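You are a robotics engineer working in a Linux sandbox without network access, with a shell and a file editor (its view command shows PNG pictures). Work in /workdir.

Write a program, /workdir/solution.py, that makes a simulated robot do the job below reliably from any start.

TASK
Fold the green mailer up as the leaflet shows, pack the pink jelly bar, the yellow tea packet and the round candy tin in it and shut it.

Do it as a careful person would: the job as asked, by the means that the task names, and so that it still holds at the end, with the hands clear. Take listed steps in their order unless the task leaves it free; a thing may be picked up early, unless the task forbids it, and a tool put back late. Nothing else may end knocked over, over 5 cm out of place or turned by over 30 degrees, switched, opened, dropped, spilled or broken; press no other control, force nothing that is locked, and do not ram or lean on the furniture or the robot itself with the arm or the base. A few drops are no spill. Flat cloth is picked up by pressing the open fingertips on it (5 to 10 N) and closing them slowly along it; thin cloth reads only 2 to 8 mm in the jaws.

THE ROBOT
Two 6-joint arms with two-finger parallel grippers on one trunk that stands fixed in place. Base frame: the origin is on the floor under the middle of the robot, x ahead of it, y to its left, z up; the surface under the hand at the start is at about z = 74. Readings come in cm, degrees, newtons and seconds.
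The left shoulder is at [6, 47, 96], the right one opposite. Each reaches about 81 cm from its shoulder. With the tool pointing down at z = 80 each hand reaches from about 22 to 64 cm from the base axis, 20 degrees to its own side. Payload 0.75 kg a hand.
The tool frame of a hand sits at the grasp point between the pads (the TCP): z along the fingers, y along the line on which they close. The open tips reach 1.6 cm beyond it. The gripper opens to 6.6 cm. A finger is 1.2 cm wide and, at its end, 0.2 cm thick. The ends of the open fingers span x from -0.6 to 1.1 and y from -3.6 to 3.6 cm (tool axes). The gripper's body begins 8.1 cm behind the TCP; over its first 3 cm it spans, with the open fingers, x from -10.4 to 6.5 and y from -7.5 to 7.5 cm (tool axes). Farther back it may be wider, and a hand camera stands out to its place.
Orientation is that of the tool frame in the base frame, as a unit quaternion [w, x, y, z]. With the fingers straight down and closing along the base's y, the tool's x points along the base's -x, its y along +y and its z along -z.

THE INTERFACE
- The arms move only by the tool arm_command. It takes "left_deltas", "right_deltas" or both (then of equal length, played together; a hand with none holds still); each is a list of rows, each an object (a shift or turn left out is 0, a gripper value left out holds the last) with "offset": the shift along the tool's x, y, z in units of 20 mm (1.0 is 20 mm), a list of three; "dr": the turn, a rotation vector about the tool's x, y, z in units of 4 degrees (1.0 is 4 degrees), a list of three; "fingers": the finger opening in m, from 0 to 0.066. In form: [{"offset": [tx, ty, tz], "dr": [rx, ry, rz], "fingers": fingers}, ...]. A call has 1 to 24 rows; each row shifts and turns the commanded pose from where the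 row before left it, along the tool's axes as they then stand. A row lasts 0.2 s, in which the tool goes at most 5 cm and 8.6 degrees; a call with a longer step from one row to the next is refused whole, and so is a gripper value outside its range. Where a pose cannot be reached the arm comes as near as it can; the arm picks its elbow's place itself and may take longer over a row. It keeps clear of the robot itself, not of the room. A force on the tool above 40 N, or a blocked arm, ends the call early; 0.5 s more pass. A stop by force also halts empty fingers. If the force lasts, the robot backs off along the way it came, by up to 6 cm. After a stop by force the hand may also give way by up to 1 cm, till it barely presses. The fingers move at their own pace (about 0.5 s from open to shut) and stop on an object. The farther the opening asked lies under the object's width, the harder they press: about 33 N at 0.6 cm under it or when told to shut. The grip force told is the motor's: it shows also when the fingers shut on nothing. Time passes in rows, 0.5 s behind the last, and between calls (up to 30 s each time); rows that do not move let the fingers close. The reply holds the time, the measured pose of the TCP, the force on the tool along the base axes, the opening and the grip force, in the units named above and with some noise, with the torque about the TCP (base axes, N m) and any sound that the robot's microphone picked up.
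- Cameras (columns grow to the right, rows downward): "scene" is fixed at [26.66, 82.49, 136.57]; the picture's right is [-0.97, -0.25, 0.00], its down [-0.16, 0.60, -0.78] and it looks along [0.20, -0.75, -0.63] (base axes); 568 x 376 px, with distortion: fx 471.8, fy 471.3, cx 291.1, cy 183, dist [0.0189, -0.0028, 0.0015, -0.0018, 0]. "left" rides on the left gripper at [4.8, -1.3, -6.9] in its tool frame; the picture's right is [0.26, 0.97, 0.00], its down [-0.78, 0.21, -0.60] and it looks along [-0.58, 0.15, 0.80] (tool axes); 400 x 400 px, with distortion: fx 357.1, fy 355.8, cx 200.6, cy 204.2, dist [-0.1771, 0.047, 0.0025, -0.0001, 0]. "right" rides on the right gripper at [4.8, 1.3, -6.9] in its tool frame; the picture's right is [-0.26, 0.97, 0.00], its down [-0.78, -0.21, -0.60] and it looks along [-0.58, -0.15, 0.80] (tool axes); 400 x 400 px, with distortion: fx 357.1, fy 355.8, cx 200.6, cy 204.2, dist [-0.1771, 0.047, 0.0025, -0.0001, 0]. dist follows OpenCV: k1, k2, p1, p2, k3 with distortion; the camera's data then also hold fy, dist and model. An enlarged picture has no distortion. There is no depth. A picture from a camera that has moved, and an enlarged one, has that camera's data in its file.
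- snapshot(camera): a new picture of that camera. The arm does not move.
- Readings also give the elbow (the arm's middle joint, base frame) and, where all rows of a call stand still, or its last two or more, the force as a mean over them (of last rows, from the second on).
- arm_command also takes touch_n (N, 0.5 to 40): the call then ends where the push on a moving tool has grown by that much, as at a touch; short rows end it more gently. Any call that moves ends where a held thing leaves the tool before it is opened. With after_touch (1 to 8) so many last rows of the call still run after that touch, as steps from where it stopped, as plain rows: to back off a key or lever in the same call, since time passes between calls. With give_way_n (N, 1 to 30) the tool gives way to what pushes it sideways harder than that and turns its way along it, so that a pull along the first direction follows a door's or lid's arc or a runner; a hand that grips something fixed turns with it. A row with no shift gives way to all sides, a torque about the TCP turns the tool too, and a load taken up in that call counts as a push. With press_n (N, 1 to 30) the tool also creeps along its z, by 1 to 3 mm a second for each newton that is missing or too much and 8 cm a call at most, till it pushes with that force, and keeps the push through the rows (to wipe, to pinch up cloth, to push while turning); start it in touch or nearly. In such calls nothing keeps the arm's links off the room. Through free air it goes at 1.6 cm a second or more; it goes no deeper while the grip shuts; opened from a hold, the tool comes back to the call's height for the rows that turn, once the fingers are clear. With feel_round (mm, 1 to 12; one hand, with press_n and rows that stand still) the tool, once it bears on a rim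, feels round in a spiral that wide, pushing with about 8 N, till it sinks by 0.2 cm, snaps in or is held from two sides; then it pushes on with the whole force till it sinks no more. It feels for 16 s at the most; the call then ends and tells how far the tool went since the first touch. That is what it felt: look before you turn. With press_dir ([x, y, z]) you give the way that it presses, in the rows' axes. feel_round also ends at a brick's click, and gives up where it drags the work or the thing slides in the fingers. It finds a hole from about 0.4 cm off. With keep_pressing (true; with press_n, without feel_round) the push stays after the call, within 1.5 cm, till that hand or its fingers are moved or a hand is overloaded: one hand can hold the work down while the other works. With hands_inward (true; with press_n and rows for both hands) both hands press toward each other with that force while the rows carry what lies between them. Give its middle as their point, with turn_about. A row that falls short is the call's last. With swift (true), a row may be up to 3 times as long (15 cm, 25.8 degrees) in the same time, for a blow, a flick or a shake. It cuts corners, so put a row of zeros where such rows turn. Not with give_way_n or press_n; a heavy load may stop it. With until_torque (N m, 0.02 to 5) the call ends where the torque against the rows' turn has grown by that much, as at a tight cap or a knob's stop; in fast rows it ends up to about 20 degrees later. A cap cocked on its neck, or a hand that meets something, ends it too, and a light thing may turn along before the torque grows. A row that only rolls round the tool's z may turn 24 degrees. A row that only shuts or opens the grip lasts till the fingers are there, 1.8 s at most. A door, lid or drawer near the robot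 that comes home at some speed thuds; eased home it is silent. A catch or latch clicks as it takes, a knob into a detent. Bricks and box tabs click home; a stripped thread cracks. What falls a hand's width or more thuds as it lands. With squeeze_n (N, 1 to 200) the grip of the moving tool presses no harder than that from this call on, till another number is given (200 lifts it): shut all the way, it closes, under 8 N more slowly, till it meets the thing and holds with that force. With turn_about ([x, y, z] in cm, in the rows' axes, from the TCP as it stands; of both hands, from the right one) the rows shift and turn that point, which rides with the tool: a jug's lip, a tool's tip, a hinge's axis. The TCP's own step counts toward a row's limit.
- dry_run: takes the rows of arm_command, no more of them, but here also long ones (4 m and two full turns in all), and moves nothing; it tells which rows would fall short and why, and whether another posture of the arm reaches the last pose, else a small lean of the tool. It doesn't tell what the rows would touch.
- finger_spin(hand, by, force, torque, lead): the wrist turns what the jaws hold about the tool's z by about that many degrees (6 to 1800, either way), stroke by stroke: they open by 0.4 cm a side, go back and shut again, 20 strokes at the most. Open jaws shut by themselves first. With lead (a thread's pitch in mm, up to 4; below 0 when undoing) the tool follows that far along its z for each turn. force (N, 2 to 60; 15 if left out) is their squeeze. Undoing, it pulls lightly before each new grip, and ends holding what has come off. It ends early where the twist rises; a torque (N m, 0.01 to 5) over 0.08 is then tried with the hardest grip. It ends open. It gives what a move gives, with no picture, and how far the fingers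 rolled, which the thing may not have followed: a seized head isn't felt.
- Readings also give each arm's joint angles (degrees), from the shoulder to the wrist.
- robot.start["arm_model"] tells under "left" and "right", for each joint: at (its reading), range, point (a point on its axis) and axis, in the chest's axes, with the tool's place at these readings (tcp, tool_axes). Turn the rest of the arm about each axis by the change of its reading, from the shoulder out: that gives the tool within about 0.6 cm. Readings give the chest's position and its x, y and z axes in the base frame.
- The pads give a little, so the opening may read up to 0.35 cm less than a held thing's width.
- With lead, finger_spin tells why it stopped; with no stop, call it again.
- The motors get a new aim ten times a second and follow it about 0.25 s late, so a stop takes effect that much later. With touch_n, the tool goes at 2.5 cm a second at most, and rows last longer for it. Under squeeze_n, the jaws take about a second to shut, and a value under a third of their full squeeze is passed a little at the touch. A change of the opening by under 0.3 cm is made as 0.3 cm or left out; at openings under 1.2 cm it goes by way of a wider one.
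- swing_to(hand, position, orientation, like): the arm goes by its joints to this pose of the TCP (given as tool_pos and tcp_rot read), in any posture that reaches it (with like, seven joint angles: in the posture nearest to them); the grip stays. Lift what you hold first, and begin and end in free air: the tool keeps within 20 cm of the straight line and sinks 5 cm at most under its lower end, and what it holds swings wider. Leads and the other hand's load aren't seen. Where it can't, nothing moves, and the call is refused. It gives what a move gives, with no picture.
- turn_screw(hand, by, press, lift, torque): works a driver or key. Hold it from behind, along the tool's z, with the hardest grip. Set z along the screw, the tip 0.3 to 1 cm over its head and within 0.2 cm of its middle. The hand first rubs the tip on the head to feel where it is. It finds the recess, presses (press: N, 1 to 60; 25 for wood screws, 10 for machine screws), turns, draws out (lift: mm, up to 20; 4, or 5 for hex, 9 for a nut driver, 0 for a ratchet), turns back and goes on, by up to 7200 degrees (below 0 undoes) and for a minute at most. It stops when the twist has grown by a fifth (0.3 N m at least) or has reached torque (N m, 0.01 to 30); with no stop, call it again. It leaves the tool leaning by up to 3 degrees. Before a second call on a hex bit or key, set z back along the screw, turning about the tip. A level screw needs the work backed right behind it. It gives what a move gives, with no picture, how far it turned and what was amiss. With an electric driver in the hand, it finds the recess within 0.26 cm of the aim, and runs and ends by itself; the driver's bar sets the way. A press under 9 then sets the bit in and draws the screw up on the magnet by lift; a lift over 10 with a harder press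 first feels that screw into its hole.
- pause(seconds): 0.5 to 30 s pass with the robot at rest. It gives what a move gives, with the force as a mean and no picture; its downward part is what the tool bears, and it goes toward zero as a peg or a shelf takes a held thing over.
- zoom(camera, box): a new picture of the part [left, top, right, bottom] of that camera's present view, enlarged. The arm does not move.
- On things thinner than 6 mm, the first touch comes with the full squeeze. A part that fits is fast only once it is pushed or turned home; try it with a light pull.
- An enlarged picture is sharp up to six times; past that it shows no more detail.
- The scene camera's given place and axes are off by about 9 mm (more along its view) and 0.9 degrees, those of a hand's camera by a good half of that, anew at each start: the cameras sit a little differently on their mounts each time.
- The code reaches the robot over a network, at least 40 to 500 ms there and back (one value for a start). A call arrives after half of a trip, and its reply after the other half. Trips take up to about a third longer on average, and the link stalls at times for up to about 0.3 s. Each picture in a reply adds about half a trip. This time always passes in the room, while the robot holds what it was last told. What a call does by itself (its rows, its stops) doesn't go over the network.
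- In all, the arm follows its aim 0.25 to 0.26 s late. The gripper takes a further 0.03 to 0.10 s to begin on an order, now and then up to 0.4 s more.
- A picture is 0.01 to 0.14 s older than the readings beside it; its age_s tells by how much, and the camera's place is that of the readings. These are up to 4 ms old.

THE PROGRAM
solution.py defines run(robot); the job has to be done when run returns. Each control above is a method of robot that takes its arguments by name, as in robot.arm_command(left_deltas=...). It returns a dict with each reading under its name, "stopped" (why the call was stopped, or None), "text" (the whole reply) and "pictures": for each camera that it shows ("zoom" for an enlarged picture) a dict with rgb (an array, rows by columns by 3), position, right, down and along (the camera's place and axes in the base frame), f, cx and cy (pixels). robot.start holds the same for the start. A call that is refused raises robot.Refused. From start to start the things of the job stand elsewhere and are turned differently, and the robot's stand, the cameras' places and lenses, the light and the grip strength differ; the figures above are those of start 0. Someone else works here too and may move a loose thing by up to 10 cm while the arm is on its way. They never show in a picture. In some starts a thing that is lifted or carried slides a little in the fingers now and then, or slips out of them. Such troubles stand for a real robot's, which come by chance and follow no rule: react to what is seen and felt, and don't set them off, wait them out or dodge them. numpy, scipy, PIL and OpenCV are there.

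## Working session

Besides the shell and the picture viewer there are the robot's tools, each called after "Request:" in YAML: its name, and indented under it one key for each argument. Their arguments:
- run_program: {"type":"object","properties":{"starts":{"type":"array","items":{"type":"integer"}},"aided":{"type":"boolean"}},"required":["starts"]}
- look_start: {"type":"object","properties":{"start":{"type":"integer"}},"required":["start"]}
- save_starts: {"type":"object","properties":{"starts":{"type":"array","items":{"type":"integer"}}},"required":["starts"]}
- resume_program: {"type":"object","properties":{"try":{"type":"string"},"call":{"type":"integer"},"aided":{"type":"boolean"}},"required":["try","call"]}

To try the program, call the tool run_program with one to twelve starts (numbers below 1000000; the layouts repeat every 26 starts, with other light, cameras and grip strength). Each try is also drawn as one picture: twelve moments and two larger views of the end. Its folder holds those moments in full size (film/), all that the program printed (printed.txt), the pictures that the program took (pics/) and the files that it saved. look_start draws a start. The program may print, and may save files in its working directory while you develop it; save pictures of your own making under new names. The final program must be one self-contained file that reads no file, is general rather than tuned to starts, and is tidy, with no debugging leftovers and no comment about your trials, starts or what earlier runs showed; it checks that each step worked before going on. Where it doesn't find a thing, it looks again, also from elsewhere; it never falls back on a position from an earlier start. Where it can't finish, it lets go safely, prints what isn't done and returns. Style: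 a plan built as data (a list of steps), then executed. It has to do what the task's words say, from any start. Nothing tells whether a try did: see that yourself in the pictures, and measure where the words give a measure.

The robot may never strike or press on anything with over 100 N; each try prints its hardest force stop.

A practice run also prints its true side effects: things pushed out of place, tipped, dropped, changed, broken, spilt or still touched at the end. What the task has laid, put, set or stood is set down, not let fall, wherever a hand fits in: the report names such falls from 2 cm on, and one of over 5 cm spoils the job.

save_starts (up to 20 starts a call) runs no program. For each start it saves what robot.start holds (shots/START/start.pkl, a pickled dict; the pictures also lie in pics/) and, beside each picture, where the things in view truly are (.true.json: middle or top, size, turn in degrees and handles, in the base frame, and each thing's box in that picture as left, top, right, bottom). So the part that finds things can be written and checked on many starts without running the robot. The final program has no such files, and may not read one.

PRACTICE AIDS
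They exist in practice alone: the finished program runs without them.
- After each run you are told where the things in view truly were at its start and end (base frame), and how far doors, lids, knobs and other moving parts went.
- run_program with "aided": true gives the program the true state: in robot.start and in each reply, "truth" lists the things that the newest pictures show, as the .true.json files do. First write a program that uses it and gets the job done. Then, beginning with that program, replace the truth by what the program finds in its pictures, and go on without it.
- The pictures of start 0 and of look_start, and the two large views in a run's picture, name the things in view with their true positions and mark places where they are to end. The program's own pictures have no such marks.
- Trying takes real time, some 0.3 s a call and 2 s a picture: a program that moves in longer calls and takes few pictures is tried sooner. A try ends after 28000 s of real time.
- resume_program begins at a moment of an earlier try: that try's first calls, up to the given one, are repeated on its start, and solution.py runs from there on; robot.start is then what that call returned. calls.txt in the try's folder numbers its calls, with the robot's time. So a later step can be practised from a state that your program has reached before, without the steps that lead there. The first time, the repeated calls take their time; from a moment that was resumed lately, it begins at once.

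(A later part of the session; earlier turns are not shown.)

```bash
cd /workdir && cat src/vision.py src/look.py
```

```text
class View:
    """A picture without lens distortion, with the camera's stated pose and a map of the green card."""

    def __init__(self, picture):
        rgb = np.ascontiguousarray(picture["rgb"])
        self.K = np.array([[picture["f"], 0, picture["cx"]], [0, picture.get("fy", picture["f"]), picture["cy"]], [0, 0, 1]])
        if "dist" in picture:
            rgb = cv2.undistort(rgb, self.K, np.array(picture["dist"], float))
        self.rgb = rgb
        self.height, self.width = rgb.shape[:2]
        u, _, vt = np.linalg.svd(np.array([picture["right"], picture["down"], picture["along"]], float).T)
        self.stated = frame(u @ vt, picture["position"])
        self.pose = self.stated.copy()
        self.hidden = rgb.max(axis=2) == 0
        self.cast = np.ones(3)
        r, g, b = cv2.GaussianBlur(rgb.astype(np.float32), (0, 0), 0.7).transpose(2, 0, 1)
        excess = np.minimum(g - r, g - (r + b) / 2)
        self.green = (excess > 0.12 * g + 2.5) & (g - b > 0.04 * g)
        core = cv2.erode(self.green.astype(np.uint8), np.ones((3, 3))).astype(np.float32)
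        level = cv2.GaussianBlur(excess * core, (0, 0), 3) / (cv2.GaussianBlur(core, (0, 0), 3) + 1e-4)
        self.soft = np.where(level > 4, np.clip(excess / np.maximum(level, 4), 0, 1), 0).astype(np.float32)
        self.dark = cv2.morphologyEx(((g < 80) & ~self.green).astype(np.uint8), cv2.MORPH_OPEN, np.ones((13, 13))) > 0

    def evidence(self):
        """For each pixel: 1 for green card, -1 for anything else, 0 where the robot may hide it."""
        return np.where(self.hidden | self.dark, 0, 2 * self.soft - 1).astype(np.float32)

    def find_cast(self):
        """The colour that the grey table has in this picture."""
        rgb = self.rgb + 1.0
        grey = ~(self.hidden | self.dark | self.green) & (rgb.min(axis=2) > 0.75 * rgb.max(axis=2)) & (rgb.max(axis=2) < 245)
        return unit(np.median(rgb[grey], axis=0) if grey.sum() > 2000 else np.ones(3))

    def tint(self):
        """Red, green and blue of each pixel, without its brightness and the camera's cast."""
        rgb = (cv2.GaussianBlur(self.rgb.astype(np.float32), (0, 0), 0.7) + 1) / self.cast
        return (rgb / rgb.max(axis=2, keepdims=True)).transpose(2, 0, 1)

    def project(self, points, pose=None):
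        local = apply(inverse(self.pose if pose is None else pose), points)
        return local[..., :2] / np.maximum(local[..., 2:], 0.5) * np.diag(self.K)[:2] + self.K[:2, 2]

    def rays(self, pixels):
        flat = (np.asarray(pixels, float) - self.K[:2, 2]) / np.diag(self.K)[:2]
        return np.concatenate([flat, np.ones_like(flat[..., :1])], axis=-1) @ self.pose[:3, :3].T

    def on_level(self, pixels, z):
        rays = self.rays(pixels)
        return self.pose[:3, 3] + rays * ((z - self.pose[2, 3]) / np.minimum(rays[..., 2:], -1e-3))

    def sample(self, image, pixels, outside=0):
        pixels = np.asarray(pixels, np.float32).reshape(len(pixels), -1, 2)
        return cv2.remap(image.astype(np.float32), pixels[..., 0], pixels[..., 1], cv2.INTER_LINEAR, borderValue=outside)

    def hide(self, hulls, margin):
        """Mark what these convex bodies cover."""
        mask = np.zeros((self.height, self.width), np.uint8)
        for hull in hulls:
            outline = cv2.convexHull(np.clip(self.project(hull), -5000, 5000).astype(np.int32))
            cv2.fillConvexPoly(mask, outline, 1)
        self.hidden = self.hidden | (cv2.distanceTransform(1 - mask, cv2.DIST_L2, 3) <= margin)


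def match_edges(view, frames, reach):
    """Pairs the mailer's visible edge points with green borders in the picture, up to reach pixels away.
    Gives their sample numbers, flat places, normals in the picture, found pixels, and the numbers looked for."""
    eye = view.pose[:3, 3]
    T = np.array([frames[name] for name in NAMES])[EDGE_PANEL]
    above = np.einsum("ni,ni->n", T[:, :3, 2], eye - T[:, :3, 3]) > CARD / 2
    flat = np.c_[EDGE_POINT, np.where(above, CARD, 0.0), np.ones(len(T))]
    points = np.einsum("nij,nj->ni", T, flat)[:, :3]
    outward = np.einsum("nij,nj->ni", T[:, :3, :2], EDGE_OUT)
    pixels = view.project(points)
    along = view.project(points + 0.1 * np.cross(T[:, :3, 2], outward)) - pixels
    normal = along[:, ::-1] * [1, -1] / (np.linalg.norm(along, axis=1, keepdims=True) + 1e-9)
    normal *= np.sign(np.sum(normal * (view.project(points + 0.1 * outward) - pixels), axis=1))[:, None]
    keep = np.flatnonzero((pixels > 4).all(axis=1) & (pixels < [view.width - 5, view.height - 5]).all(axis=1))
    if len(keep):
        probes = pixels[keep, None] + normal[keep, None] * np.array([-2.5, -0.7, 0.9, 2.2])[:, None]
        depth, green = (v.reshape(-1, 4) for v in cast(frames, eye, view.rays(probes).reshape(-1, 3)))
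        own = (points[keep] - eye) @ view.pose[:3, 2]
        clear = view.sample(view.hidden, probes).max(axis=1) == 0
        keep = keep[clear & green[:, :2].all(axis=1) & ~green[:, 2:].any(axis=1) & (np.abs(depth[:, 1] - own) < 0.5)]
    if not len(keep):
        return keep, flat[keep], normal[keep], pixels[keep], keep
    steps = np.arange(-reach - 3, reach + 3.01, 0.5)
    trail = pixels[keep, None] + normal[keep, None] * steps[:, None]
    profile = view.sample(view.soft, trail)
    blocked = view.sample(view.hidden | view.dark, trail, 1) > 0
    fall = (profile[:, :-8] + profile[:, 1:-7] - profile[:, 7:-1] - profile[:, 8:]) / 2
    fall[blocked[:, :-8] | blocked[:, 8:]] = 0
    best = np.argmax(fall * np.exp(-0.5 * (steps[4:-4] / reach) ** 2), axis=1)
    rows = np.arange(len(keep))
    window = profile[rows[:, None], best[:, None] + np.arange(9)]
    drop = np.maximum(window[:, :-1] - window[:, 1:], 0) ** 2
    offset = steps[best] + (drop @ (np.arange(8) * 0.5 + 0.25)) / (drop.sum(axis=1) + 1e-9)
    good = fall[rows, best] > 0.45
    hit = keep[good]
    return hit, flat[hit], normal[hit], pixels[hit] + normal[hit] * offset[good, None], keep


def edge_errors(view, pose, frames, match):
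    numbers, flat, normal, found = match[:4]
    T = np.array([frames[name] for name in NAMES])[EDGE_PANEL[numbers]]
    return np.sum((view.project(np.einsum("nij,nj->ni", T, flat)[:, :3], pose) - found) * normal, axis=1)


def refine(values, spread, errors, matcher, reaches):
    """Robust least squares round a prior (values, spread), matching anew for each reach.
    Gives the new values and their covariance."""
    prior, values = np.array(values, float), np.array(values, float)
    information = np.diag(1 / np.array(spread, float) ** 2) if np.ndim(spread) == 1 else np.linalg.inv(spread)
    nudge = 1e-3 * np.sqrt(np.diag(np.linalg.inv(information)))
    for reach in reaches:
        matches = matcher(values, reach)
        error = errors(values, matches)
        slope = np.array([(errors(values + np.eye(len(values))[k] * nudge[k], matches) - error) / nudge[k]
                          for k in range(len(values))]).T
        step = np.zeros(len(values))
        for scale in np.geomspace(max(reach / 2, 1.0), max(reach / 6, 0.8), 5):
            weight = 1 / (1 + ((error + slope @ step) / scale) ** 2) ** 2 / (2 * scale) ** 2
            normal = slope.T @ (slope * weight[:, None]) + information
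            step = -np.linalg.solve(normal, slope.T @ (weight * error) + information @ (values - prior))
        values = values + step
    return values, np.linalg.inv(normal)


def nudged(pose, change):
    """The pose shifted and turned (base axes) about its own origin."""
    return frame(rot(change[3:]) @ pose[:3, :3], pose[:3, 3] + change[:3])


def level_grid(centre, span, step, z=TABLE_Z + CARD):
    """Points of a level square, as rows (y) by columns (x)."""
    ticks = np.arange(-span, span + step / 2, step)
    x, y = np.meshgrid(centre[0] + ticks, centre[1] + ticks)
    return np.dstack([x, y, np.full_like(x, z)])


def find_blank(views, centre, span, headings, step=0.5):
    """The place of the flat blank that best covers the green in these views, and how much of it (cm2) is seen."""
    grid = level_grid(centre, span + 28, step)
    evidence = np.clip(sum(view.sample(view.evidence(), view.project(grid)) for view in views), -1, 1)
    local = level_grid((0, 0), 28, step)[..., :2]
    best = []
    for heading in headings:
        shape = (panel_at(local @ rz(np.radians(heading))[:2, :2]) >= 0).astype(np.float32)
        _, score, _, corner = cv2.minMaxLoc(cv2.matchTemplate(evidence, shape, cv2.TM_CCORR))
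        best.append((score * step ** 2, *(np.array(centre[:2]) - span + step * np.array(corner)), heading))
    return np.array(max(best)[1:]), max(best)[0]


def top_view(views, maps, grid):
    """The sum of one map a view over a grid of points, where the robot doesn't hide them."""
    total = np.zeros(grid.shape[:2], np.float32)
    for view, values in zip(views, maps):
        rays = grid - view.pose[:3, 3]
        free = (rays @ view.pose[:3, 2] > 10) & (grid[..., 0] + rays[..., 0] * 9.5 / rays[..., 2] > 17.5) & (grid[..., 0] > 15)
        total += free * view.sample(values * ~(view.hidden | view.dark), view.project(grid))
    return total


def survey(views, box, step=0.5):
    """From views of the table round the flat blank: the table's near edge, the leaflet's foot and the board's pose."""
    grid = level_grid((40, 0), 48, step)
    x, y = grid[..., 0], grid[..., 1]
    blank = cv2.dilate((panel_at(apply(inverse(box), grid)[..., :2]) >= 0).astype(np.uint8), np.ones((7, 7))) > 0
    warm = [np.where(r - np.minimum(g, b) > 0.18, 0.5, -0.5) for r, g, b in map(View.tint, views)]
    warm = np.clip(top_view(views, warm, grid), -1, 1)
    floor = warm * ~blank * (np.abs(y - box[1, 3]) < 16) * (x < box[0, 3])
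    table_x = x[0, np.argmax(np.cumsum(floor.sum(axis=0) + 1e-3))] + step / 2
    drawn = (top_view(views, [view.green for view in views], grid) > 0.9) & ~blank & (np.abs(y - 12) < 30)
    far = x[blank].max() - 1.5
    leaflet_x = np.min(x[(cv2.erode(drawn.astype(np.uint8), np.ones((3, 3))) > 0) & (x > far - 6)], initial=75) - 3.5
    local, found = level_grid((0, 0), 17, step), []
    for heading in range(0, 180, 3):
        outside = (np.abs(local @ rz(np.radians(heading)))[..., :2] - np.array(BOARD[:2]) / 2).max(axis=2)
        shape = np.where(outside < 0, 1, -1.5 * (outside < 2)).astype(np.float32)
        _, score, _, corner = cv2.minMaxLoc(cv2.filter2D(warm * (x > table_x), -1, shape) * (x > table_x + 5))
        found.append((score * step ** 2, x[corner[::-1]], y[corner[::-1]], heading))
    if max(found)[0] < 250:
        raise Trouble("the board is not seen")
    return table_x, max(leaflet_x, far), standing(max(found)[1:])


def find_packet(view, name, near, span, level):
    """The pose of the pink or the yellow packet that stands on this level, or None."""
    size = np.array(ITEMS[name])
    r, g, b = view.tint()
    coloured = (r - g > 0.18) & (b - g > -0.05) if name == "jelly bar" else (g - b > 0.34) & (r > 0.97) & (g > 0.72)
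    coloured = cv2.morphologyEx(coloured.astype(np.uint8), cv2.MORPH_CLOSE, np.ones((7, 7))) > 0
    evidence = np.where(view.hidden, 0, np.where(coloured, 1, view.dark - 1.0)).astype(np.float32)
    grid, local = level_grid(near, span, 0.3, level + 1.2), level_grid((0, 0), 4.8, 0.3)
    top, found = view.sample(evidence, view.project(grid)), []
    for heading in range(0, 180, 10):
        shape = (np.abs(local @ rz(np.radians(heading)))[..., :2] < size[:2] / 2).all(axis=2).astype(np.float32)
        _, score, _, corner = cv2.minMaxLoc(cv2.filter2D(top, -1, shape / shape.sum(), borderType=cv2.BORDER_CONSTANT))
        found.append((score, *grid[corner[::-1]][:2], heading))

    def pose(place):
        return frame(rz(np.radians(place[2])), (*place[:2], level))

    def misfit(place):
        outline = cv2.convexHull(np.round(8 * view.project(apply(pose(place), block(size)))).astype(np.int32))
        mask = cv2.fillConvexPoly(np.zeros(evidence.shape, np.uint8), outline, 255, cv2.LINE_AA, 3)
        return -np.vdot(mask.astype(np.float32), evidence)

    score, *place = max(found)
    if score < 0.35:
        return None
    simplex = place + np.vstack([np.zeros(3), np.diag([0.5, 0.5, 8])])
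    return pose(minimize(misfit, place, method="Nelder-Mead", options={"initial_simplex": simplex, "maxfev": 90}).x)


def find_tin(view, near, span, level, step=0.1):
    """The pose of the tin that stands on this level, known by the dark ring on its pale lid, or None."""
    grid = level_grid(near, span, step, level + ITEMS["candy tin"][2])
    pixels = view.project(grid)
    light = np.log(cv2.GaussianBlur(view.sample(view.rgb[..., 0], pixels), (0, 0), 0.7) + 5)
    pale = view.sample((view.tint().min(axis=0) > 0.8) & ~view.hidden & ~view.dark, pixels)

    def round_about(image, radius):
        return np.array([cv2.warpAffine(image, np.array([[1, 0, radius / step * np.cos(a)], [0, 1, radius / step * np.sin(a)]]),
                                        image.shape) for a in np.arange(20) * np.pi / 10])

    contrast = 0.6 * round_about(light, 1.5) + 0.4 * round_about(light, 2.08) - round_about(light, 1.82)
    lettered = cv2.blur(np.abs(light - cv2.blur(light, (7, 7))), (17, 17)) > 0.018
    score = np.sort(contrast * round_about(pale, 1.5) * round_about(pale, 2.2), axis=0)[5:11].mean(axis=0) * lettered
    _, best, _, corner = cv2.minMaxLoc(cv2.GaussianBlur(score, (0, 0), 0.7))
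    return frame(p=(*grid[corner[::-1]][:2], level)) if best > 0.025 and not print(round(best,3),end=' ') else print(-round(best,3),end=' ')


def find_item(view, name, near, span, level):
    return find_tin(view, near, span, level) if name == "candy tin" else find_packet(view, name, near, span, level)


@lru_cache(None)
def finger_outline(hand):
    """Points on the outline that the open fingers show to the hand's camera (tool frame)."""
    points = []
    for sign, upper, lower, taper, rim, flare in (
            (1, (0.76, 3.3, 1.67), (-0.26, 3.3, 1.72), -0.102, 0.11, (0.206, 0.411, -1)),
            (-1, (0.74, 3.3, 1.7), (-0.27, 3.3, 1.76), -0.214, 0.08, (0.197, 0.448, -1))):
        edges = [np.linspace(upper, lower, 7)[1:-1], lower + np.outer(np.linspace(0.3, 3.5, 8), (taper, 0, -1)),
                 np.add(upper, (0, rim, 0)) + np.outer(np.linspace(0.3, 2.2, 6), flare)]
        points.append(np.vstack(edges) * [1, sign if hand == "right" else -sign, 1])
    return np.vstack(points)


def find_fingers(views):
    """The fingers stay dark in all views of a hand's camera. Gives each pixel's distance outside them."""
    bright = cv2.GaussianBlur(np.sort([view.rgb.max(axis=2) for view in views], axis=0)[-2], (0, 0), 0.8)
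    plain = np.mean([view.green for view in views], axis=0) < 0.3
    dark = plain & (bright < cv2.threshold(bright[plain], 0, 1, cv2.THRESH_OTSU)[0])
    labels = cv2.connectedComponents(cv2.morphologyEx(dark.astype(np.uint8), cv2.MORPH_OPEN, np.ones((5, 5))))[1]
    mask = np.isin(labels, 1 + np.argsort(-np.bincount(labels.ravel())[1:])[:2]).astype(np.uint8)
    distance = cv2.distanceTransform(1 - mask, cv2.DIST_L2, 5) - cv2.distanceTransform(mask, cv2.DIST_L2, 5) + mask - 0.5
    return cv2.GaussianBlur(distance.astype(float), (0, 0), 1)


def finger_errors(view, fingers, change):
    pixels = view.project(finger_outline(view.hand), view.mount @ frame(rot(change[3:]), change[:3]))
    return map_coordinates(fingers, pixels.T[::-1], order=1, cval=1.0)


MOUNT_SPREAD = np.array([0.35, 0.35, 0.9, 0.006, 0.006, 0.006])


def find_mount(view, fingers):
    """How the camera truly sits on the hand, as far as the fingers' outline tells."""
    def errors(x):
        return np.r_[finger_errors(view, fingers, x * MOUNT_SPREAD), x]

    fits = [least_squares(errors, [0, 0, along, 0, 0, 0], loss="soft_l1") for along in (-2, -1, 0, 1, 2)]
    return min(fits, key=lambda fit: fit.cost).x * MOUNT_SPREAD


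def sight_on_blank(view, place):
    """The camera's pose in the flat blank's frame and its covariance, or None where the picture doesn't tell."""
    place, seen = find_blank([view], place, 8, place[2] + np.arange(-14, 15, 2))
    start, frames = inverse(standing(place)) @ view.pose, panel_frames({})
    sight = copy(view)

    def matcher(change, reach):
        sight.pose = nudged(start, change)
        return match_edges(sight, frames, reach)

    change, covariance = refine(np.zeros(6), [2, 2, 1.5, 0.06, 0.06, 0.03], lambda change, match: edge_errors(
        sight, nudged(start, change), frames, match), matcher, [20, 14, 10, 6, 4, 3, 3])
    match = matcher(change, 3)
    good = np.sum(np.abs(edge_errors(sight, sight.pose, frames, match)) < 1.2)
    return (sight.pose, covariance) if seen > 60 and good > max(40, 0.6 * len(match[4])) else None


def camera_pose(arm, view, errors):
    """Where a hand's camera truly was, given the errors of the six joints and of its mount."""
    return arm.kin.pose(view.joints + errors[:6]) @ view.mount @ frame(rot(errors[9:]), errors[6:9])


def fit_arms(arms, sights, fingers, errors, place):
    """The errors of both arms that explain the fingers' outlines and the sights (view, pose, covariance) of
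    one blank. Gives them, the blank's place and each sight's misfit."""
    spread = np.r_[np.tile(np.r_[np.radians([1, 0.6, 0.6, 3, 2, 3]), MOUNT_SPREAD], 2), 5, 5, 10]
    play = np.diag([0.04] * 3 + [0.0012] * 3) ** 2
    whiten = [np.linalg.inv(np.linalg.cholesky(covariance + play)) for _, _, covariance in sights]
    samples = {view.hand: view for view, _, _ in sights}

    def parts(x):
        return dict(zip(HANDS, (x * spread)[:24].reshape(2, 12))), place + (x * spread)[24:]

    def misfits(x):
        errors, place = parts(x)
        cameras = inverse(standing(place)) @ [camera_pose(arms[view.hand], view, errors[view.hand]) for view, _, _ in sights]
        return np.array([scale @ np.r_[camera[:3, 3] - pose[:3, 3], cv2.Rodrigues(camera[:3, :3] @ pose[:3, :3].T)[0][:, 0]]
                         for camera, (_, pose, _), scale in zip(cameras, sights, whiten)])

    def residuals(x):
        outlines = [finger_errors(view, fingers[hand], parts(x)[0][hand][6:]) / 2 for hand, view in samples.items()]
        return np.concatenate([misfits(x).ravel(), *outlines, x])

    x = least_squares(residuals, np.r_[errors["left"], errors["right"], 0, 0, 0] / spread, loss="soft_l1", f_scale=2, max_nfev=15).x
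    return *parts(x), np.sqrt(np.mean(misfits(x) ** 2, axis=1))


def aimed(hand, target, bearing, elevation, distance, spin=0):
    """The tool's pose from which its camera sees a point between the fingertips, looking along this bearing."""
    eye = np.array([4.8, -1.3 if hand == "left" else 1.3, -6.9])
    gaze = unit(TIP - eye)
    x, y, z = tool_axes(0) @ gaze
    R = (rz(np.radians(bearing)) @ ry(np.radians(elevation)) @ rx(np.radians(spin)) @ ry(np.arcsin(z))
         @ rz(-np.arctan2(y, x)) @ tool_axes(0))
    return frame(R, target - R @ (eye + distance * gaze))


class Lookout(Cell):
    """A cell that finds things with the hands' cameras."""

    DIVIDE = 8.0

    def __init__(self, robot):
        super().__init__(robot)
        self.errors = {hand: np.zeros(12) for hand in HANDS}
        self.fingers = {}
        self.casts = {}

    def shot(self, hand):
        """A picture by the hand's camera, placed as well as the arm is known."""
        view = View(self.robot.snapshot(camera=hand)["pictures"][hand])
        view.hand, view.joints, view.mount = hand, self.arms[hand].q, inverse(self.arms[hand].pose) @ view.stated
        return self.placed(view)

    def placed(self, view):
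        view.pose = camera_pose(self.arms[view.hand], view, self.errors[view.hand])
        if view.hand in self.fingers:
            view.hidden, view.cast = view.hidden | (self.fingers[view.hand] < 4), self.casts[view.hand]
        return view

    def tour(self, hand, count):
        """Poses on the hand's own side that see the flat blank, with joints as different as can be."""
        arm = self.arms[hand]
        poses = np.array([aimed(hand, apply(self.box, (*target, 0)), *way) for target, *way in product(
            ((-2, 4 * side_of(hand)), (10, 0)), range(0, 360, 20), (45, 60, 80), (28, 40), (-100, -50, 0, 50, 100))])
        q, spare = arm.kin.solve_all(poses)
        x, y, z = (poses[:, :3, :3] @ hand_shape(hand, OPEN)[1].T + poses[:, :3, 3:]).transpose(1, 0, 2)
        rooms = [spare - 2, (z - 85).min(axis=1), (self.leaflet_x - 4 + 0.3 * (z - TABLE_Z) - x).min(axis=1),
                 (side_of(hand) * (y - self.DIVIDE) - 4).min(axis=1), x.min(axis=1) - 8, np.degrees(q[:, 4]) - 20,
                 (np.radians([65, 120, 115, 150]) - np.abs(q[:, [1, 3, 4, 5]])).min(axis=1)]
        fit = np.flatnonzero(np.min(rooms, axis=0) > 0)
        spread = q[fit] * [2, 2, 2, 1, 1.5, 0.7]
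        chosen = [np.argmin(np.linalg.norm(spread - spread.mean(axis=0), axis=1))]
        while len(chosen) < count:
            chosen.append(np.argmax(np.linalg.norm(spread[:, None] - spread[chosen], axis=2).min(axis=1)))
        return poses[sorted(fit[chosen], key=lambda k: q[k, 5] + q[k, 3])]

    def calibrate(self):
        """Look at the flat blank from many poses to learn how each arm and its camera truly stand."""
        views = []
        for poses in zip(*(self.tour(hand, 11) for hand in HANDS)):
            for hand, pose in zip(HANDS, poses):
                with suppress(Trouble):
                    self.reach(hand, pose, OPEN)
                    views.append(self.shot(hand))
        self.learn(views)
        return views

    def learn(self, views):
        for hand in HANDS:
            own = [view for view in views if view.hand == hand]
            if len(own) < 6:
                raise Trouble(f"the {hand} camera has too few views")
            self.fingers[hand] = find_fingers(own)
            self.casts[hand] = np.median([view.find_cast() for view in own], axis=0)
            self.errors[hand][6:] = find_mount(own[0], self.fingers[hand])
        sights = [(view, *sight) for view in views if (sight := sight_on_blank(self.placed(view), self.place()))]
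        if len(sights) < 0.6 * len(views):
            raise Trouble("the flat mailer is not seen well")
        errors, place, misfit = fit_arms(self.arms, sights, self.fingers, self.errors, self.place())
        if np.percentile(misfit, 85) > 4:
            raise Trouble("the pictures of the flat mailer disagree")
        self.errors, self.box = errors, standing(place)
        for hand in HANDS:
            self.arms[hand].offset = errors[hand][:6]
        for view in views:
            self.placed(view)
```

```bash
cd /workdir && cat src/dev.py; cat src/x_30.py; cat loc.py; cat l.sh; cat devlib.py | head -60
```

```text
import pickle, sys
LOG = []
LOCAL = False


class Spy:
    """Development only: records every call."""
    def __init__(self, robot):
        self.r = robot
        self.start = robot.start
        self.Refused = robot.Refused
        self.last = robot.start
        self.n = 0

    def __getattr__(self, name):
        def call(**kw):
            r = getattr(self.r, name)(**kw)
            self.n += 1
            if name != 'dry_run': self.last = {**self.last, **r}
            if LOCAL: return r
            if name == 'snapshot':
                with open('shots.pkl', 'ab') as f: pickle.dump((self.n, kw['camera'], {**self.last, 'pictures': r['pictures']}), f)
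            with open('text.txt', 'a') as f: print('---', self.n, name, {k: (len(v) if k.endswith('deltas') else v) for k, v in kw.items()}, r.get('stopped'), '\n' + r['text'], file=f)
            return r
        return call


def truth_box(truth):
    th = {t['name']: t for t in truth}
    m = th['green mailer']
    a = np.radians(m['yaw'] + 90)
    return frame(rz(a), [m['centre'][0], m['centre'][1], TABLE_Z])


def angles(truth):
    found = {t['name'][13:]: t['now'] for t in truth if 'now' in t}
    th = {t['name'][13:]: t for t in truth if 'pivot' in t}
    m = [t for t in truth if t['name'] == 'green mailer']
    if m and m[0]['tilt'] < 2:
        B = inverse(truth_box(truth))
        for wall, e, kids in (('back wall', 1, ('lid', 'left back ear', 'right back ear')), ('front wall', -1, ('left front ear', 'right front ear'))):
            P = [apply(B, th[k]['pivot']) for k in kids if k in th]
            if wall not in found and P:
                found[wall] = float(np.mean([np.degrees(np.arctan2(p[2] - 0.15, e * p[0] - 5.15)) for p in P]))
    return found


def say(*a):
    with open('log.txt', 'a') as f:
        print(*a, file=f)


def fine_box(truth):
    P = []; Q = []
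    ref = {'back wall': (5.15, 0), 'front wall': (-5.15, 0)}
    for n, s in (('left', 1), ('right', -1)):
        ref.update({n + ' outer wall': (0, s * 8.33)})
    for t in truth:
        if t['name'][13:] in ref: P.append(ref[t['name'][13:]]); Q.append(t['pivot'][:2])
    if len(P) < 3:
        return truth_box(truth)
    P = np.array(P); Q = np.array(Q); p = P - P.mean(0); q = Q - Q.mean(0)
    a = np.arctan2((p[:, 0] * q[:, 1] - p[:, 1] * q[:, 0]).sum(), (p * q).sum())
    return frame(rz(a), [*(Q.mean(0) - rz(a)[:2, :2] @ P.mean(0)), 74])


def brief(truth):
    m = [t for t in truth if t['name'] == 'green mailer']
    s = ' '.join(''.join(w[0] for w in k.split()) + f'={v:.0f}' for k, v in sorted(angles(truth).items()) if abs(v) >= 1)
    return (f"{m[0]['centre']} {m[0]['yaw']} t{m[0]['tilt']} " if m else '') + s


def zoom_at(robot, cam, p, size):
    d = np.array(p) - cam['position']; z = d @ cam['along']
    u = cam['cx'] + cam['f'] * d @ cam['right'] / z; v = cam['cy'] + cam['f'] * d @ cam['down'] / z
    w = size / 2 * cam['f'] / z
    return robot.zoom(camera='scene', box=[int(max(u - w, 0)), int(max(v - w * .66, 0)), int(min(u + w, 568)), int(min(v + w * .66, 376))])


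TRUTHNAME = {'front wall': 'front', 'back wall': 'back', 'lid': 'lid', 'flap': 'flap', 'tuck flap': 'flap'}
for s_ in ('left', 'right'):
    TRUTHNAME.update({s_ + ' front ear': s_ + ' front ear', s_ + ' back ear': s_ + ' back ear', s_ + ' lid wing': s_ + ' wing', s_ + ' outer wall': s_ + ' outer', s_ + ' wall top': s_ + ' top', s_ + ' inner wall': s_ + ' inner'})


class Lab(Cell):
    """Development only: uses the true state, logs, and saves its state for resuming."""
    OFFSETS = {6: ([-0.2, -0.6, 0.6, 0.3, -0.2, 1.9], [-0.1, -0.3, 0.4, 1, -0.6, 2.3]),
               1: ([-0.2, 0.8, -1.1, 0.7, 1.4, -2.0], [-1.6, -0.3, 0.1, 4.8, 0.4, 2.4])}

    def __init__(self, robot, start, resume=None):
        np.set_printoptions(precision=2, suppress=True, linewidth=200)
        super().__init__(Spy(robot)); A = self.arms
        self.states = {}
        self.board, self.table_x, self.leaflet_x = frame(rz(np.radians(-78)), (38.3, -24, 74)), 20, 59
        if resume and not LOCAL:
            self.states = pickle.load(open(f'/workdir/runs/{resume[0]}/state.pkl', 'rb'))
            self.cam, self.box, arms, self.keys, *rest = self.states[resume[1]]
            if rest: self.folds = rest[0]
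            self.robot.n = resume[1]
            for h in HANDS:
                A[h].aim, A[h].way, A[h].trim, A[h].opening, A[h].offset, A[h].goal = arms[h]
        else:
            self.cam = {k: v for k, v in robot.start['pictures']['scene'].items() if k != 'rgb'}
            if LOCAL: start = None
            for h, o in zip(HANDS, self.OFFSETS.get(start, ([0] * 6, [0] * 6))): A[h].offset = np.radians(o)
            for h in HANDS: A.swing(h, frame(A[h].pose[:3, :3], A[h].pose[:3, 3] + [0, 0, 1.0]))
            self.look()

    def save(self):
        A = self.arms
        if LOCAL: return
        self.states[self.robot.n] = (self.cam, self.box, {h: (A[h].aim.copy(), A[h].way.copy(), A[h].trim.copy(), A[h].opening, A[h].offset, A[h].goal) for h in HANDS}, dict(self.keys), dict(self.folds))
        pickle.dump(self.states, open('state.pkl', 'wb'))

    def look(self):
        t = self.robot.last['truth']
        self.box = fine_box(t); self.folds.update({TRUTHNAME[k]: v for k, v in angles(t).items()})

    def log(self, h, tag=''):
        r = self.robot.last; self.folds.update({TRUTHNAME[k]: v for k, v in angles(r['truth']).items()}); self.save()
        w = self.arms[h].width / 2; T = inverse(self.box) @ self.arms[h].true; f = self.keys[h][FINGER] if h in self.keys else 0
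        say(self.robot.n, r['time'], tag, h[0], apply(T, TIP + [0, f * w, 0]), f'w{2*w:.2f}/{r[h + "_gripper_force"]:.0f}', np.round(self.box[:3, :3].T @ self.arms[h].force).astype(int), brief(r['truth']), r.get('touch', ''), 'CLICK' if 'click' in r['text'] else '')
        if LOCAL: self.robot.r.snap(f'{self.robot.n} {tag}')

    def zoom(self, p=(0, 0, 3), size=35):
        r = zoom_at(self.robot, self.cam, apply(self.box, p), size); self.save()
        return r

    def follow(self, hand, keys, *a, **kw):
        tag = sys._getframe(1).f_code.co_name
        try: super().follow(hand, keys, *a, **kw)
        except Stopped as e: self.log(hand, 'STOP ' + str(e)); say(self.robot.last['text'][-400:]); raise
        self.log(hand, tag)

    def travel(self, hand, k):
        super().travel(hand, k); self.log(hand, 'to')

    def park(self, hand, *a):
        super().park(hand, *a); self.log(hand, 'park')

    def slide(self, place):
        say('slide', self.place(), '->', place); super().slide(np.array(place, float)); self.log('left', 'slid')

    def drag(self, hand, place, *a):
        super().drag(hand, np.array(place, float), *a); self.log(hand, 'dragged')

    def spot(self, moves, *a):
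        p = super().spot(moves, *a)
        say('spot', p, {n: round(float(v[0]), 1) for n, v in self.room(moves, p[None], True).items() if v[0] < 2.5})
        return p

    def pack(self, name, y, z):
        """Aided."""
        if not LOCAL: self.robot.snapshot(camera='scene')
        t = [t for t in self.robot.last['truth'] if t['name'] == name][0]
        size = {'p': (8, 3.4, 1.8), 'y': (6.6, 4.4, 1.8), 'r': (5, 5, 1.8)}[name[0]]; hand = 'right'; arm = self.arms[hand]
        w = min(size[1] + 2.2, 6.6); cloud = self.obstacles(hand); options = []
        grasp = key_pose(item_key(0, 0, 0, 0))
        for flip in (0, 180):
            G = frame(rz(np.radians(t['yaw'] + flip)), (*t['centre'][:2], t['centre'][2] - 0.9)) @ grasp
            q = arm.kin.solve(G)
            if arm.allows(q, 6.6): options.append((self.clearance(hand, G, w, cloud) + 0.1 * G[1, 2], G))
        G = max(options, key=lambda o: o[0])[1]
        self.reach(hand, frame(p=3.5 * UP) @ G, w)
        self.arms.play({hand: line(frame(p=3.5 * UP) @ G, G, 1.2)}, {hand: w}); self.log(hand, 'at item')
        self.arms.play({hand: [G] * 2}, {hand: 0}, rest=False, squeeze_n=4); self.log(hand, 'gripped')
        for _ in range(3):
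            if arm.width < size[1] + 0.1: break
            self.arms.take(self.robot.pause(seconds=1)); self.log(hand, 'waited')
        self.arms.play({hand: line(G, frame(p=2.5 * UP) @ G, 1.3)}, rest=False); self.log(hand, 'lifted')
        body = apply(inverse(grasp), cuboid(*np.outer(size[:2], (-0.5, 0.5)), (0, size[2])))
        self.load[hand] = hull_planes(body), body
        self.play(put_in(size, y, z)); self.load.clear()
        if not LOCAL: self.robot.snapshot(camera='scene')
        self.look()
        say([(t['name'], apply(inverse(self.box), t['centre']), t['yaw'] - self.place()[2]) for t in self.robot.last['truth'] if 'mailer' not in t['name'] and 'yaw' in t and 'board' not in t['name']])
def run(robot):
    import time, traceback
    np.set_printoptions(precision=2, suppress=True, linewidth=200)
    t0 = time.time()
    c = Lookout(Spy(robot)); A = c.arms
    if not LOCAL: pickle.dump(robot.start, open('start.pkl', 'wb'))
    try:
        if LOCAL: c.box = fine_box(robot.start['truth'])
        else:
            place, seen = find_blank([View(robot.start['pictures'][n]) for n in ('scene', 'left', 'right')], (38, 5), 28, range(-180, 180, 4))
            c.box = standing(place)
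        c.leaflet_x = max(59, apply(c.box, np.vstack(list(CARD_POINTS.values())))[:, 0].max())
        for h in HANDS: A.swing(h, frame(A[h].pose[:3, :3], A[h].pose[:3, 3] + [0, 0, 1.0]))
        if LOCAL:
            for poses in zip(*(c.tour(hand, 12) for hand in HANDS)):
                for hand, pose in zip(HANDS, poses):
                    try: c.reach(hand, pose, OPEN)
                    except Trouble as e: say(hand, e)
        else:
            views, sights, misfit = c.calibrate(12)
            say('views', [len(v) for v in views.values()], 'sights', len(sights), misfit.round(1), c.robot.last['time'], time.time() - t0)
            B = fine_box(c.robot.last['truth']); say('place', c.place(), 'miss', (inverse(B) @ c.box)[:2, 3], np.degrees(rotvec((inverse(B) @ c.box)[:3, :3])[2]))
            for h in HANDS: say(h, np.degrees(A[h].offset), c.mount[h][:3], np.degrees(c.mount[h][3:]))
        for h, target, b, e, d in (('left', (25, 27), -20, 85, 40), ('right', (24, -3), 70, 72, 38), ('right', (43, -21), 30, 80, 42),
                                   ('left', (38, 14), -70, 48, 42), ('right', (38, 14), 80, 48, 42)):
            try:
                c.reach(h, aimed(h, np.array([*target, 74.0]), b, e, d), OPEN)
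                if not LOCAL: c.shot(h)
            except Trouble as e: say(h, target, e)
        if not LOCAL: c.robot.snapshot(camera='scene')
        real = c.box
        for h, place, k in (('left', (33, 20, 17), key((3, -4.5, 0), 0, (12, 32))), ('left', (33, 17, 10), lid_key(2)), ('left', (40, 8, -10), strip_key('left', 14, 0, 40, -102)),
                            ('right', (33, 20, 17), key((-11, -6.3, 0), 90, (-3, -28), OPEN, 1)), ('right', (32, 17, 15), HOLD_BACK), ('right', (43, 12, 0), front_grip('right'))):
            if h == 'right' and place[0] == 33: c.park('left')
            c.box = standing(place)
            P = apply(c.box @ key_pose(k), np.vstack(hand_hulls(h, k[OPENING])[:2])); low = P[P[:, 2].argmin()]
            level = CARD * (panel_at(apply(inverse(real), low)[:2]) >= 0)
            k = set_on(k, level); out = []
            try:
                c.travel(h, moved(k, 2 * UP))
                for dz, f in ((0.7, 0), (0, 0), (0, 5), (0, 12)):
                    c.follow(h, [moved(k, dz * UP, -f * UP)] * 2, step=0.7, rest=(f == 0))
                    P = apply(A[h].true, np.vstack(hand_hulls(h, A[h].width)[:2])); out.append(P[:, 2].min() - 74 - level)
                c.follow(h, [k, moved(k, 2.5 * UP)], step=1)
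            except Trouble as e: say(h, e)
            say('touch', h, low, level, np.array(out), np.degrees(A[h].q).round())
    except Exception:
        say(traceback.format_exc())
    say('end', c.robot.last['time'], time.time() - t0)
from localsim import *
import sys, traceback
def go(S, prog, base=None, **draw):
    t=time.time(); g=load(prog) if base is None else load(prog, base)
    try: g['run'](S)
    except Exception: print(traceback.format_exc()[-500:]); S.snap('crash')
    print('real',round(time.time()-t),'sim',round(S.d.time))
    return g
#!/bin/bash
python $1 2>&1 | sed 's/  */ /g; s/\[ /[/g; s/R.f.|floor:[0-9]*//g; s/, 74.1.\]/]/; s/ t0 / /; s/w0.00.2. //; s/w6.6..0 //; s/\[0 0 0\] //' | cut -c1-${2:-230}
import sys,pickle,json,glob
import numpy as np
np.set_printoptions(precision=2,suppress=True,linewidth=170)
src=''.join(open(f'/workdir/src/{n}.py').read() for n in ['arm','model','motion','cell','vision','look','dev','ops'])
exec(src)
from PIL import Image, ImageDraw
def fine_box(truth):
    B=truth_box(truth); P=[];Q=[]
    ref={'back wall':(5.15,0),'front wall':(-5.15,0),'lid':(10.95,0)}
    for n,s in(('left',1),('right',-1)):
        ref.update({n+' outer wall':(0,s*8.33),n+' wall top':(0,s*14.13),n+' inner wall':(0,s*14.79),n+' back ear':(8.13,s*8),n+' front ear':(-8.13,s*8)})
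    for t in truth:
        if t['name'][13:] in ref: P.append(ref[t['name'][13:]]);Q.append(t['pivot'][:2])
    P=np.array(P);Q=np.array(Q);p=P-P.mean(0);q=Q-Q.mean(0)
    a=np.arctan2((p[:,0]*q[:,1]-p[:,1]*q[:,0]).sum(),(p*q).sum())
    return frame(rz(a),[*(Q.mean(0)-rz(a)[:2,:2]@P.mean(0)),74])
def overlay(view,frames,match=None,s=1):
    im=cv2.resize(view.rgb,None,fx=s,fy=s,interpolation=cv2.INTER_CUBIC).copy()
    if match is None: match=match_edges(view,frames,3)
    T=np.array([frames[n] for n in NAMES])[EDGE_PANEL]
    above = np.einsum("ni,ni->n", T[:, :3, 2], view.pose[:3,3] - T[:, :3, 3]) > CARD / 2
    px=view.project(np.einsum('nij,nj->ni',T,np.c_[EDGE_POINT,np.where(above,CARD,0),np.ones(len(T))])[:,:3])
    for k in match[4]:
        cv2.circle(im,tuple(np.round((px[k]+.5)*s-.5).astype(int)),1,(255,0,0) if k in match[0] else (0,0,255),-1)
    return im
def sheet(ims,cols,path='/workdir/v/a.png'):
    h=max(i.shape[0] for i in ims);w=max(i.shape[1] for i in ims)
    W=np.zeros((h*((len(ims)+cols-1)//cols),w*cols,3),np.uint8)
    for k,i in enumerate(ims): W[h*(k//cols):h*(k//cols)+i.shape[0],w*(k%cols):w*(k%cols)+i.shape[1]]=i
    Image.fromarray(W).save(path)
def loadpic(p):
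    c=json.load(open(p[:-4]+'.json')); c['rgb']=np.array(Image.open(p).convert('RGB')); return c
```

```bash
cd /workdir && sed -i "s/ if best > 0.025 and not print(round(best,3),end=' ') else print(-round(best,3),end=' ')/ if best > 0.03 else None/" src/vision.py && grep -n "best > 0.03" src/vision.py; for n in 21 22 23 24 25 26 27; do echo "#### x_$n"; cat src/x_$n.py; done; cat t_l2.py t_l4.py
```

```text
232:    return frame(p=(*grid[corner[::-1]][:2], level)) if best > 0.03 else None
#### x_21
def run(robot):
    c = Lab(robot, 6, ('048_start6', 163)); c.look()
    for h in HANDS: c.arms[h].unsure = False
    hand = 'right'
    c.play(roll_strip(hand))
    for opening in (0.8, 0.7, 0.85, 0.8):
        c.play(close_strip(hand))
        if c.arms[hand].width < 1.2: c.play(seat_tab(hand, opening))
        if 'click' in c.arms.text: break
        w = c.arms[hand].width + 0.3
        c.play([along(hand, [astride(hand, 8.45 - w, 2.6, 2.6), astride(hand, 8.45 - w, 1.4, 1.6)])])
    c.play(leave_strip('right')); c.park('right'); c.look()
    c.play(let_go('left', c.keys['left'])); c.park('left')
    if not LOCAL: c.zoom(); r = c.robot.pause(seconds=1); c.log('left')
#### x_22
def run(robot):
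    c = Lab(robot, 6, ('050_start6', 179)); c.look()
    c.folds.update({'lid': -14, 'flap': 0})
    if not LOCAL: packing(c)
    closing(c)
def packing(c):
    c.play(pinch('left', front_grip('left', 1.5, 35, 89))); c.look(); c.regrip('left')
    c.bring('left', [to('right', item_key(y, z, 5)) for y in (-2.35, 2.3) for z in (0.8, 9)])
    c.play(let_go('left', c.keys['left'])); c.park('left'); c.look()
    c.pack('pink jelly bar', 2.3, 0.3); c.park('right'); c.look()
    c.pack('yellow tea packet', -2.35, 0.3); c.park('right'); c.look()
    c.pack('round candy tin', 0, 2.1); c.park('right'); c.look(); c.zoom()
def closing(c):
    c.play(pinch('left', front_grip('left', 1.5, 35, 89))); c.look(); c.regrip('left')
    M = fold_flap('right', c.folds['lid']); c.bring('left', M); c.play(M); c.look()
    M = fold_wing('right', c.folds['lid'], c.folds['right wing']); c.bring('left', M); c.play(M); c.park('right'); c.look(); c.zoom()
    c.bring('left', take_side('right'))
    c.play(let_go('left', c.keys['left'])); c.park('left'); c.look()
    c.play(take_side('right')); c.look(); c.regrip('right')
    M = fold_wing('left', c.folds['lid'], c.folds['left wing']); c.bring('right', M); c.play(M); c.park('left'); c.look()
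    M = tip_lid('left', c.folds['lid'], c.folds['flap']); c.bring('right', M + shut_lid('left') + press_lid('left', 74)); c.zoom(); c.play(M)
    c.play(leave_side('right', c.keys['right'])); c.park('right'); c.zoom()
    c.play(shut_lid('left')); c.look(); c.zoom()
    c.play(press_lid('left', c.folds['lid']))
    c.park('left'); c.zoom()
    if not LOCAL: c.zoom(); r = c.robot.pause(seconds=5); c.log('left')
#### x_23
def run(robot):
    c = Lab(robot, 6); c.look()
    G = front_grip('right', 1.5, 35, 89)
    c.play(pinch('right', G)); c.look(); c.regrip('right')
    M = fold_wing('left', c.folds['lid'], c.folds['left wing']); c.play(M[:1]); robot.frames.clear(); robot.film = [0, 0.4]; c.play(M[1:3])
#### x_24
def run(robot):
    c = Lab(robot, 6, ('052_start6', 222)); c.look()
    c.folds.update({'lid': -14, 'flap': 0})
    c.play(pinch('left', front_grip('left', 1.5, 35, 89))); c.look(); c.regrip('left')
    c.bring('left', take_side('left') + fold_flap('right', -14)); c.play(let_go('left', c.keys['left'])); c.look()
    c.play(take_side('left')); c.look(); c.regrip('left')
    M = fold_flap('right', c.folds['lid']); c.bring('left', M); c.play(M); c.look()
    for hand in ('right', 'left'):
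        if not LOCAL: c.zoom(); c.robot.pause(seconds=0.5); c.look()
        M = bend_wing(hand, c.folds['lid'], c.folds[hand + ' wing']); c.bring(other(hand), M + fold_wing(hand, c.folds['lid'])); c.play(M); c.look()
        c.play(fold_wing(hand, c.folds['lid'], c.folds[hand + ' wing'])); c.park(hand); c.look(); c.zoom()
        if hand == 'right':
            c.bring('left', take_side('right'))
            c.play(leave_side('left', c.keys['left'])); c.park('left'); c.look()
            c.play(take_side('right')); c.look(); c.regrip('right')
    if min(c.folds['left wing'], c.folds['right wing']) < 70: return
    M = tip_lid('left', c.folds['lid'], c.folds['flap']); c.bring('right', M + shut_lid('left') + press_lid('left', 74)); c.zoom(); c.play(M)
    c.play(leave_side('right', c.keys['right'])); c.park('right'); c.zoom()
    c.play(shut_lid('left')); c.look(); c.zoom()
    c.play(press_lid('left', c.folds['lid']))
    c.park('left'); c.zoom()
    if not LOCAL: c.zoom(); r = c.robot.pause(seconds=5); c.log('left')
#### x_25
def run(robot):
    c = Lab(robot, 6, ('053_start6', 267)); c.look()
    if LOCAL: c.play(take_side('right')); c.look(); c.regrip('right')
    c.folds.update({'lid': -14, 'flap': 55, 'left wing': 81})
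    c.play(fold_wing('left', -14, 81)); c.park('left'); c.look()
    M = squeeze_flap('left', -14); c.bring('right', M + swing_lid('left', -14) + press_lid('left')); c.play(M); c.look()
    c.play(leave_side('right', c.keys['right'])); c.park('right'); c.zoom()
    c.keys['left'] = over_lid('left', -14, -14, 0, off=0); c.regrip('left'); c.play(swing_lid('left', -14)); c.look(); c.zoom()
    c.play(press_lid('left'))
    c.park('left'); c.zoom()
    if not LOCAL: c.zoom(); r = c.robot.pause(seconds=5); c.log('left')
#### x_26
def run(robot):
    c = Lab(robot, 6, ('052_start6', 185)); c.look()
    c.folds.update({'lid': -14, 'flap': 0})
    c.pack('pink jelly bar', 2.8, 0.3)
    c.pack('yellow tea packet', -2.3, 0.3)
    c.pack('round candy tin', 0, 2.1); c.park('right'); c.look(); c.zoom()
    c.play(pinch('left', front_grip('left', 1.5, 35, 89))); c.look(); c.regrip('left')
    c.bring('left', take_side('left') + fold_flap('right', -14)); c.play(let_go('left', c.keys['left'])); c.look()
    c.play(take_side('left')); c.look(); c.regrip('left')
    M = fold_flap('right', c.folds['lid']); c.bring('left', M); c.play(M); c.look()
    for hand in ('right', 'left'):
        M = bend_wing(hand, c.folds['lid'], c.folds.get(hand + ' wing', 0)); c.bring(other(hand), M + fold_wing(hand, c.folds['lid'])); c.play(M); c.look()
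        c.play(fold_wing(hand, c.folds['lid'], c.folds[hand + ' wing'])); c.park(hand); c.look(); c.zoom()
        if hand == 'right':
            c.bring('left', take_side('right'))
            c.play(leave_side('left', c.keys['left'])); c.park('left'); c.look()
            c.play(take_side('right')); c.look(); c.regrip('right')
    lid = c.folds['lid']
    M = squeeze_flap('left', lid); c.bring('right', M + swing_lid('left', lid) + press_lid('left')); c.play(M); c.look()
    c.play(leave_side('right', c.keys['right'])); c.park('right'); c.zoom()
    c.keys['left'] = over_lid('left', lid, lid, 0, off=0); c.regrip('left'); c.play(swing_lid('left', lid)); c.look(); c.zoom()
    c.play(press_lid('left'))
    c.park('left'); c.zoom()
    if not LOCAL: c.zoom(); r = c.robot.pause(seconds=5); c.log('left')
#### x_27
def run(robot):
    c = Lab(robot, 6, ('055_start6', 269)); c.look()
    if LOCAL: c.play(take_side('right')); c.look(); c.regrip('right')
    c.folds.update({'lid': -14, 'flap': 57, 'left wing': 93, 'right wing': 93})
    lid = c.folds['lid']
    M = tip_lid('left', lid, 57); S = shut_lid('left'); P = press_lid('left')
    c.bring('right', M + S + P + leave_side('right', c.keys['right']))
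    c.play(M); c.look(); c.play(leave_side('right', c.keys['right'])); c.park('right'); c.look()
    for a in (34, 42, 50, 58, 66):
        c.play([along('left', [lid_grip('left', a, 124)], step=0.8)])
    c.zoom(); c.look()
    c.play(P[:1]); c.zoom(); c.play(P[1:])
    c.park('left'); c.zoom()
    r = c.robot.pause(seconds=5); c.log('left')
from loc import *
S=Sim(int(sys.argv[1]))
go(S,'ops x_30')
from loc import *
S=Sim(6,packed=1,pose=(44,1.4,0),folds={**LOCKED('left','right'),'left wing':(93,170),'right wing':(93,170),'flap':(57,112),'lid':(-14,0)},muc=0.55,mut=0.5)
S.rest[NAMES.index('lid')-1]=-14
S.my[NAMES.index('lid')-1]*=0.85
S.film=[40,0.3]
def snap(tag=''):
    if tag or S.d.time>46: return
    M,D=S.m,S.d; f6=np.zeros(6); B=S.body('floor'); acc={}
    for c in range(D.ncon):
        k=D.contact[c]; a,b=M.geom(k.geom1).name,M.geom(k.geom2).name
        mujoco.mj_contactForce(M,D,c,f6); F=B[:3,:3].T@k.frame.reshape(3,3).T@f6[:3]
        if a[1]=='.' or b[1]=='.' or (a=='table' and b in NAMES): acc[a+'|'+b]=acc.get(a+'|'+b,0)+F
    print(round(D.time,1),B[:2,3].round(2),{k:round(v) for k,v in S.folds().items() if k in('lid','flap')},{k:v[[0,2]].round(1).tolist() for k,v in acc.items() if np.abs(v).max()>.05})
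S.snap=snap
go(S,'ops x_27')
```

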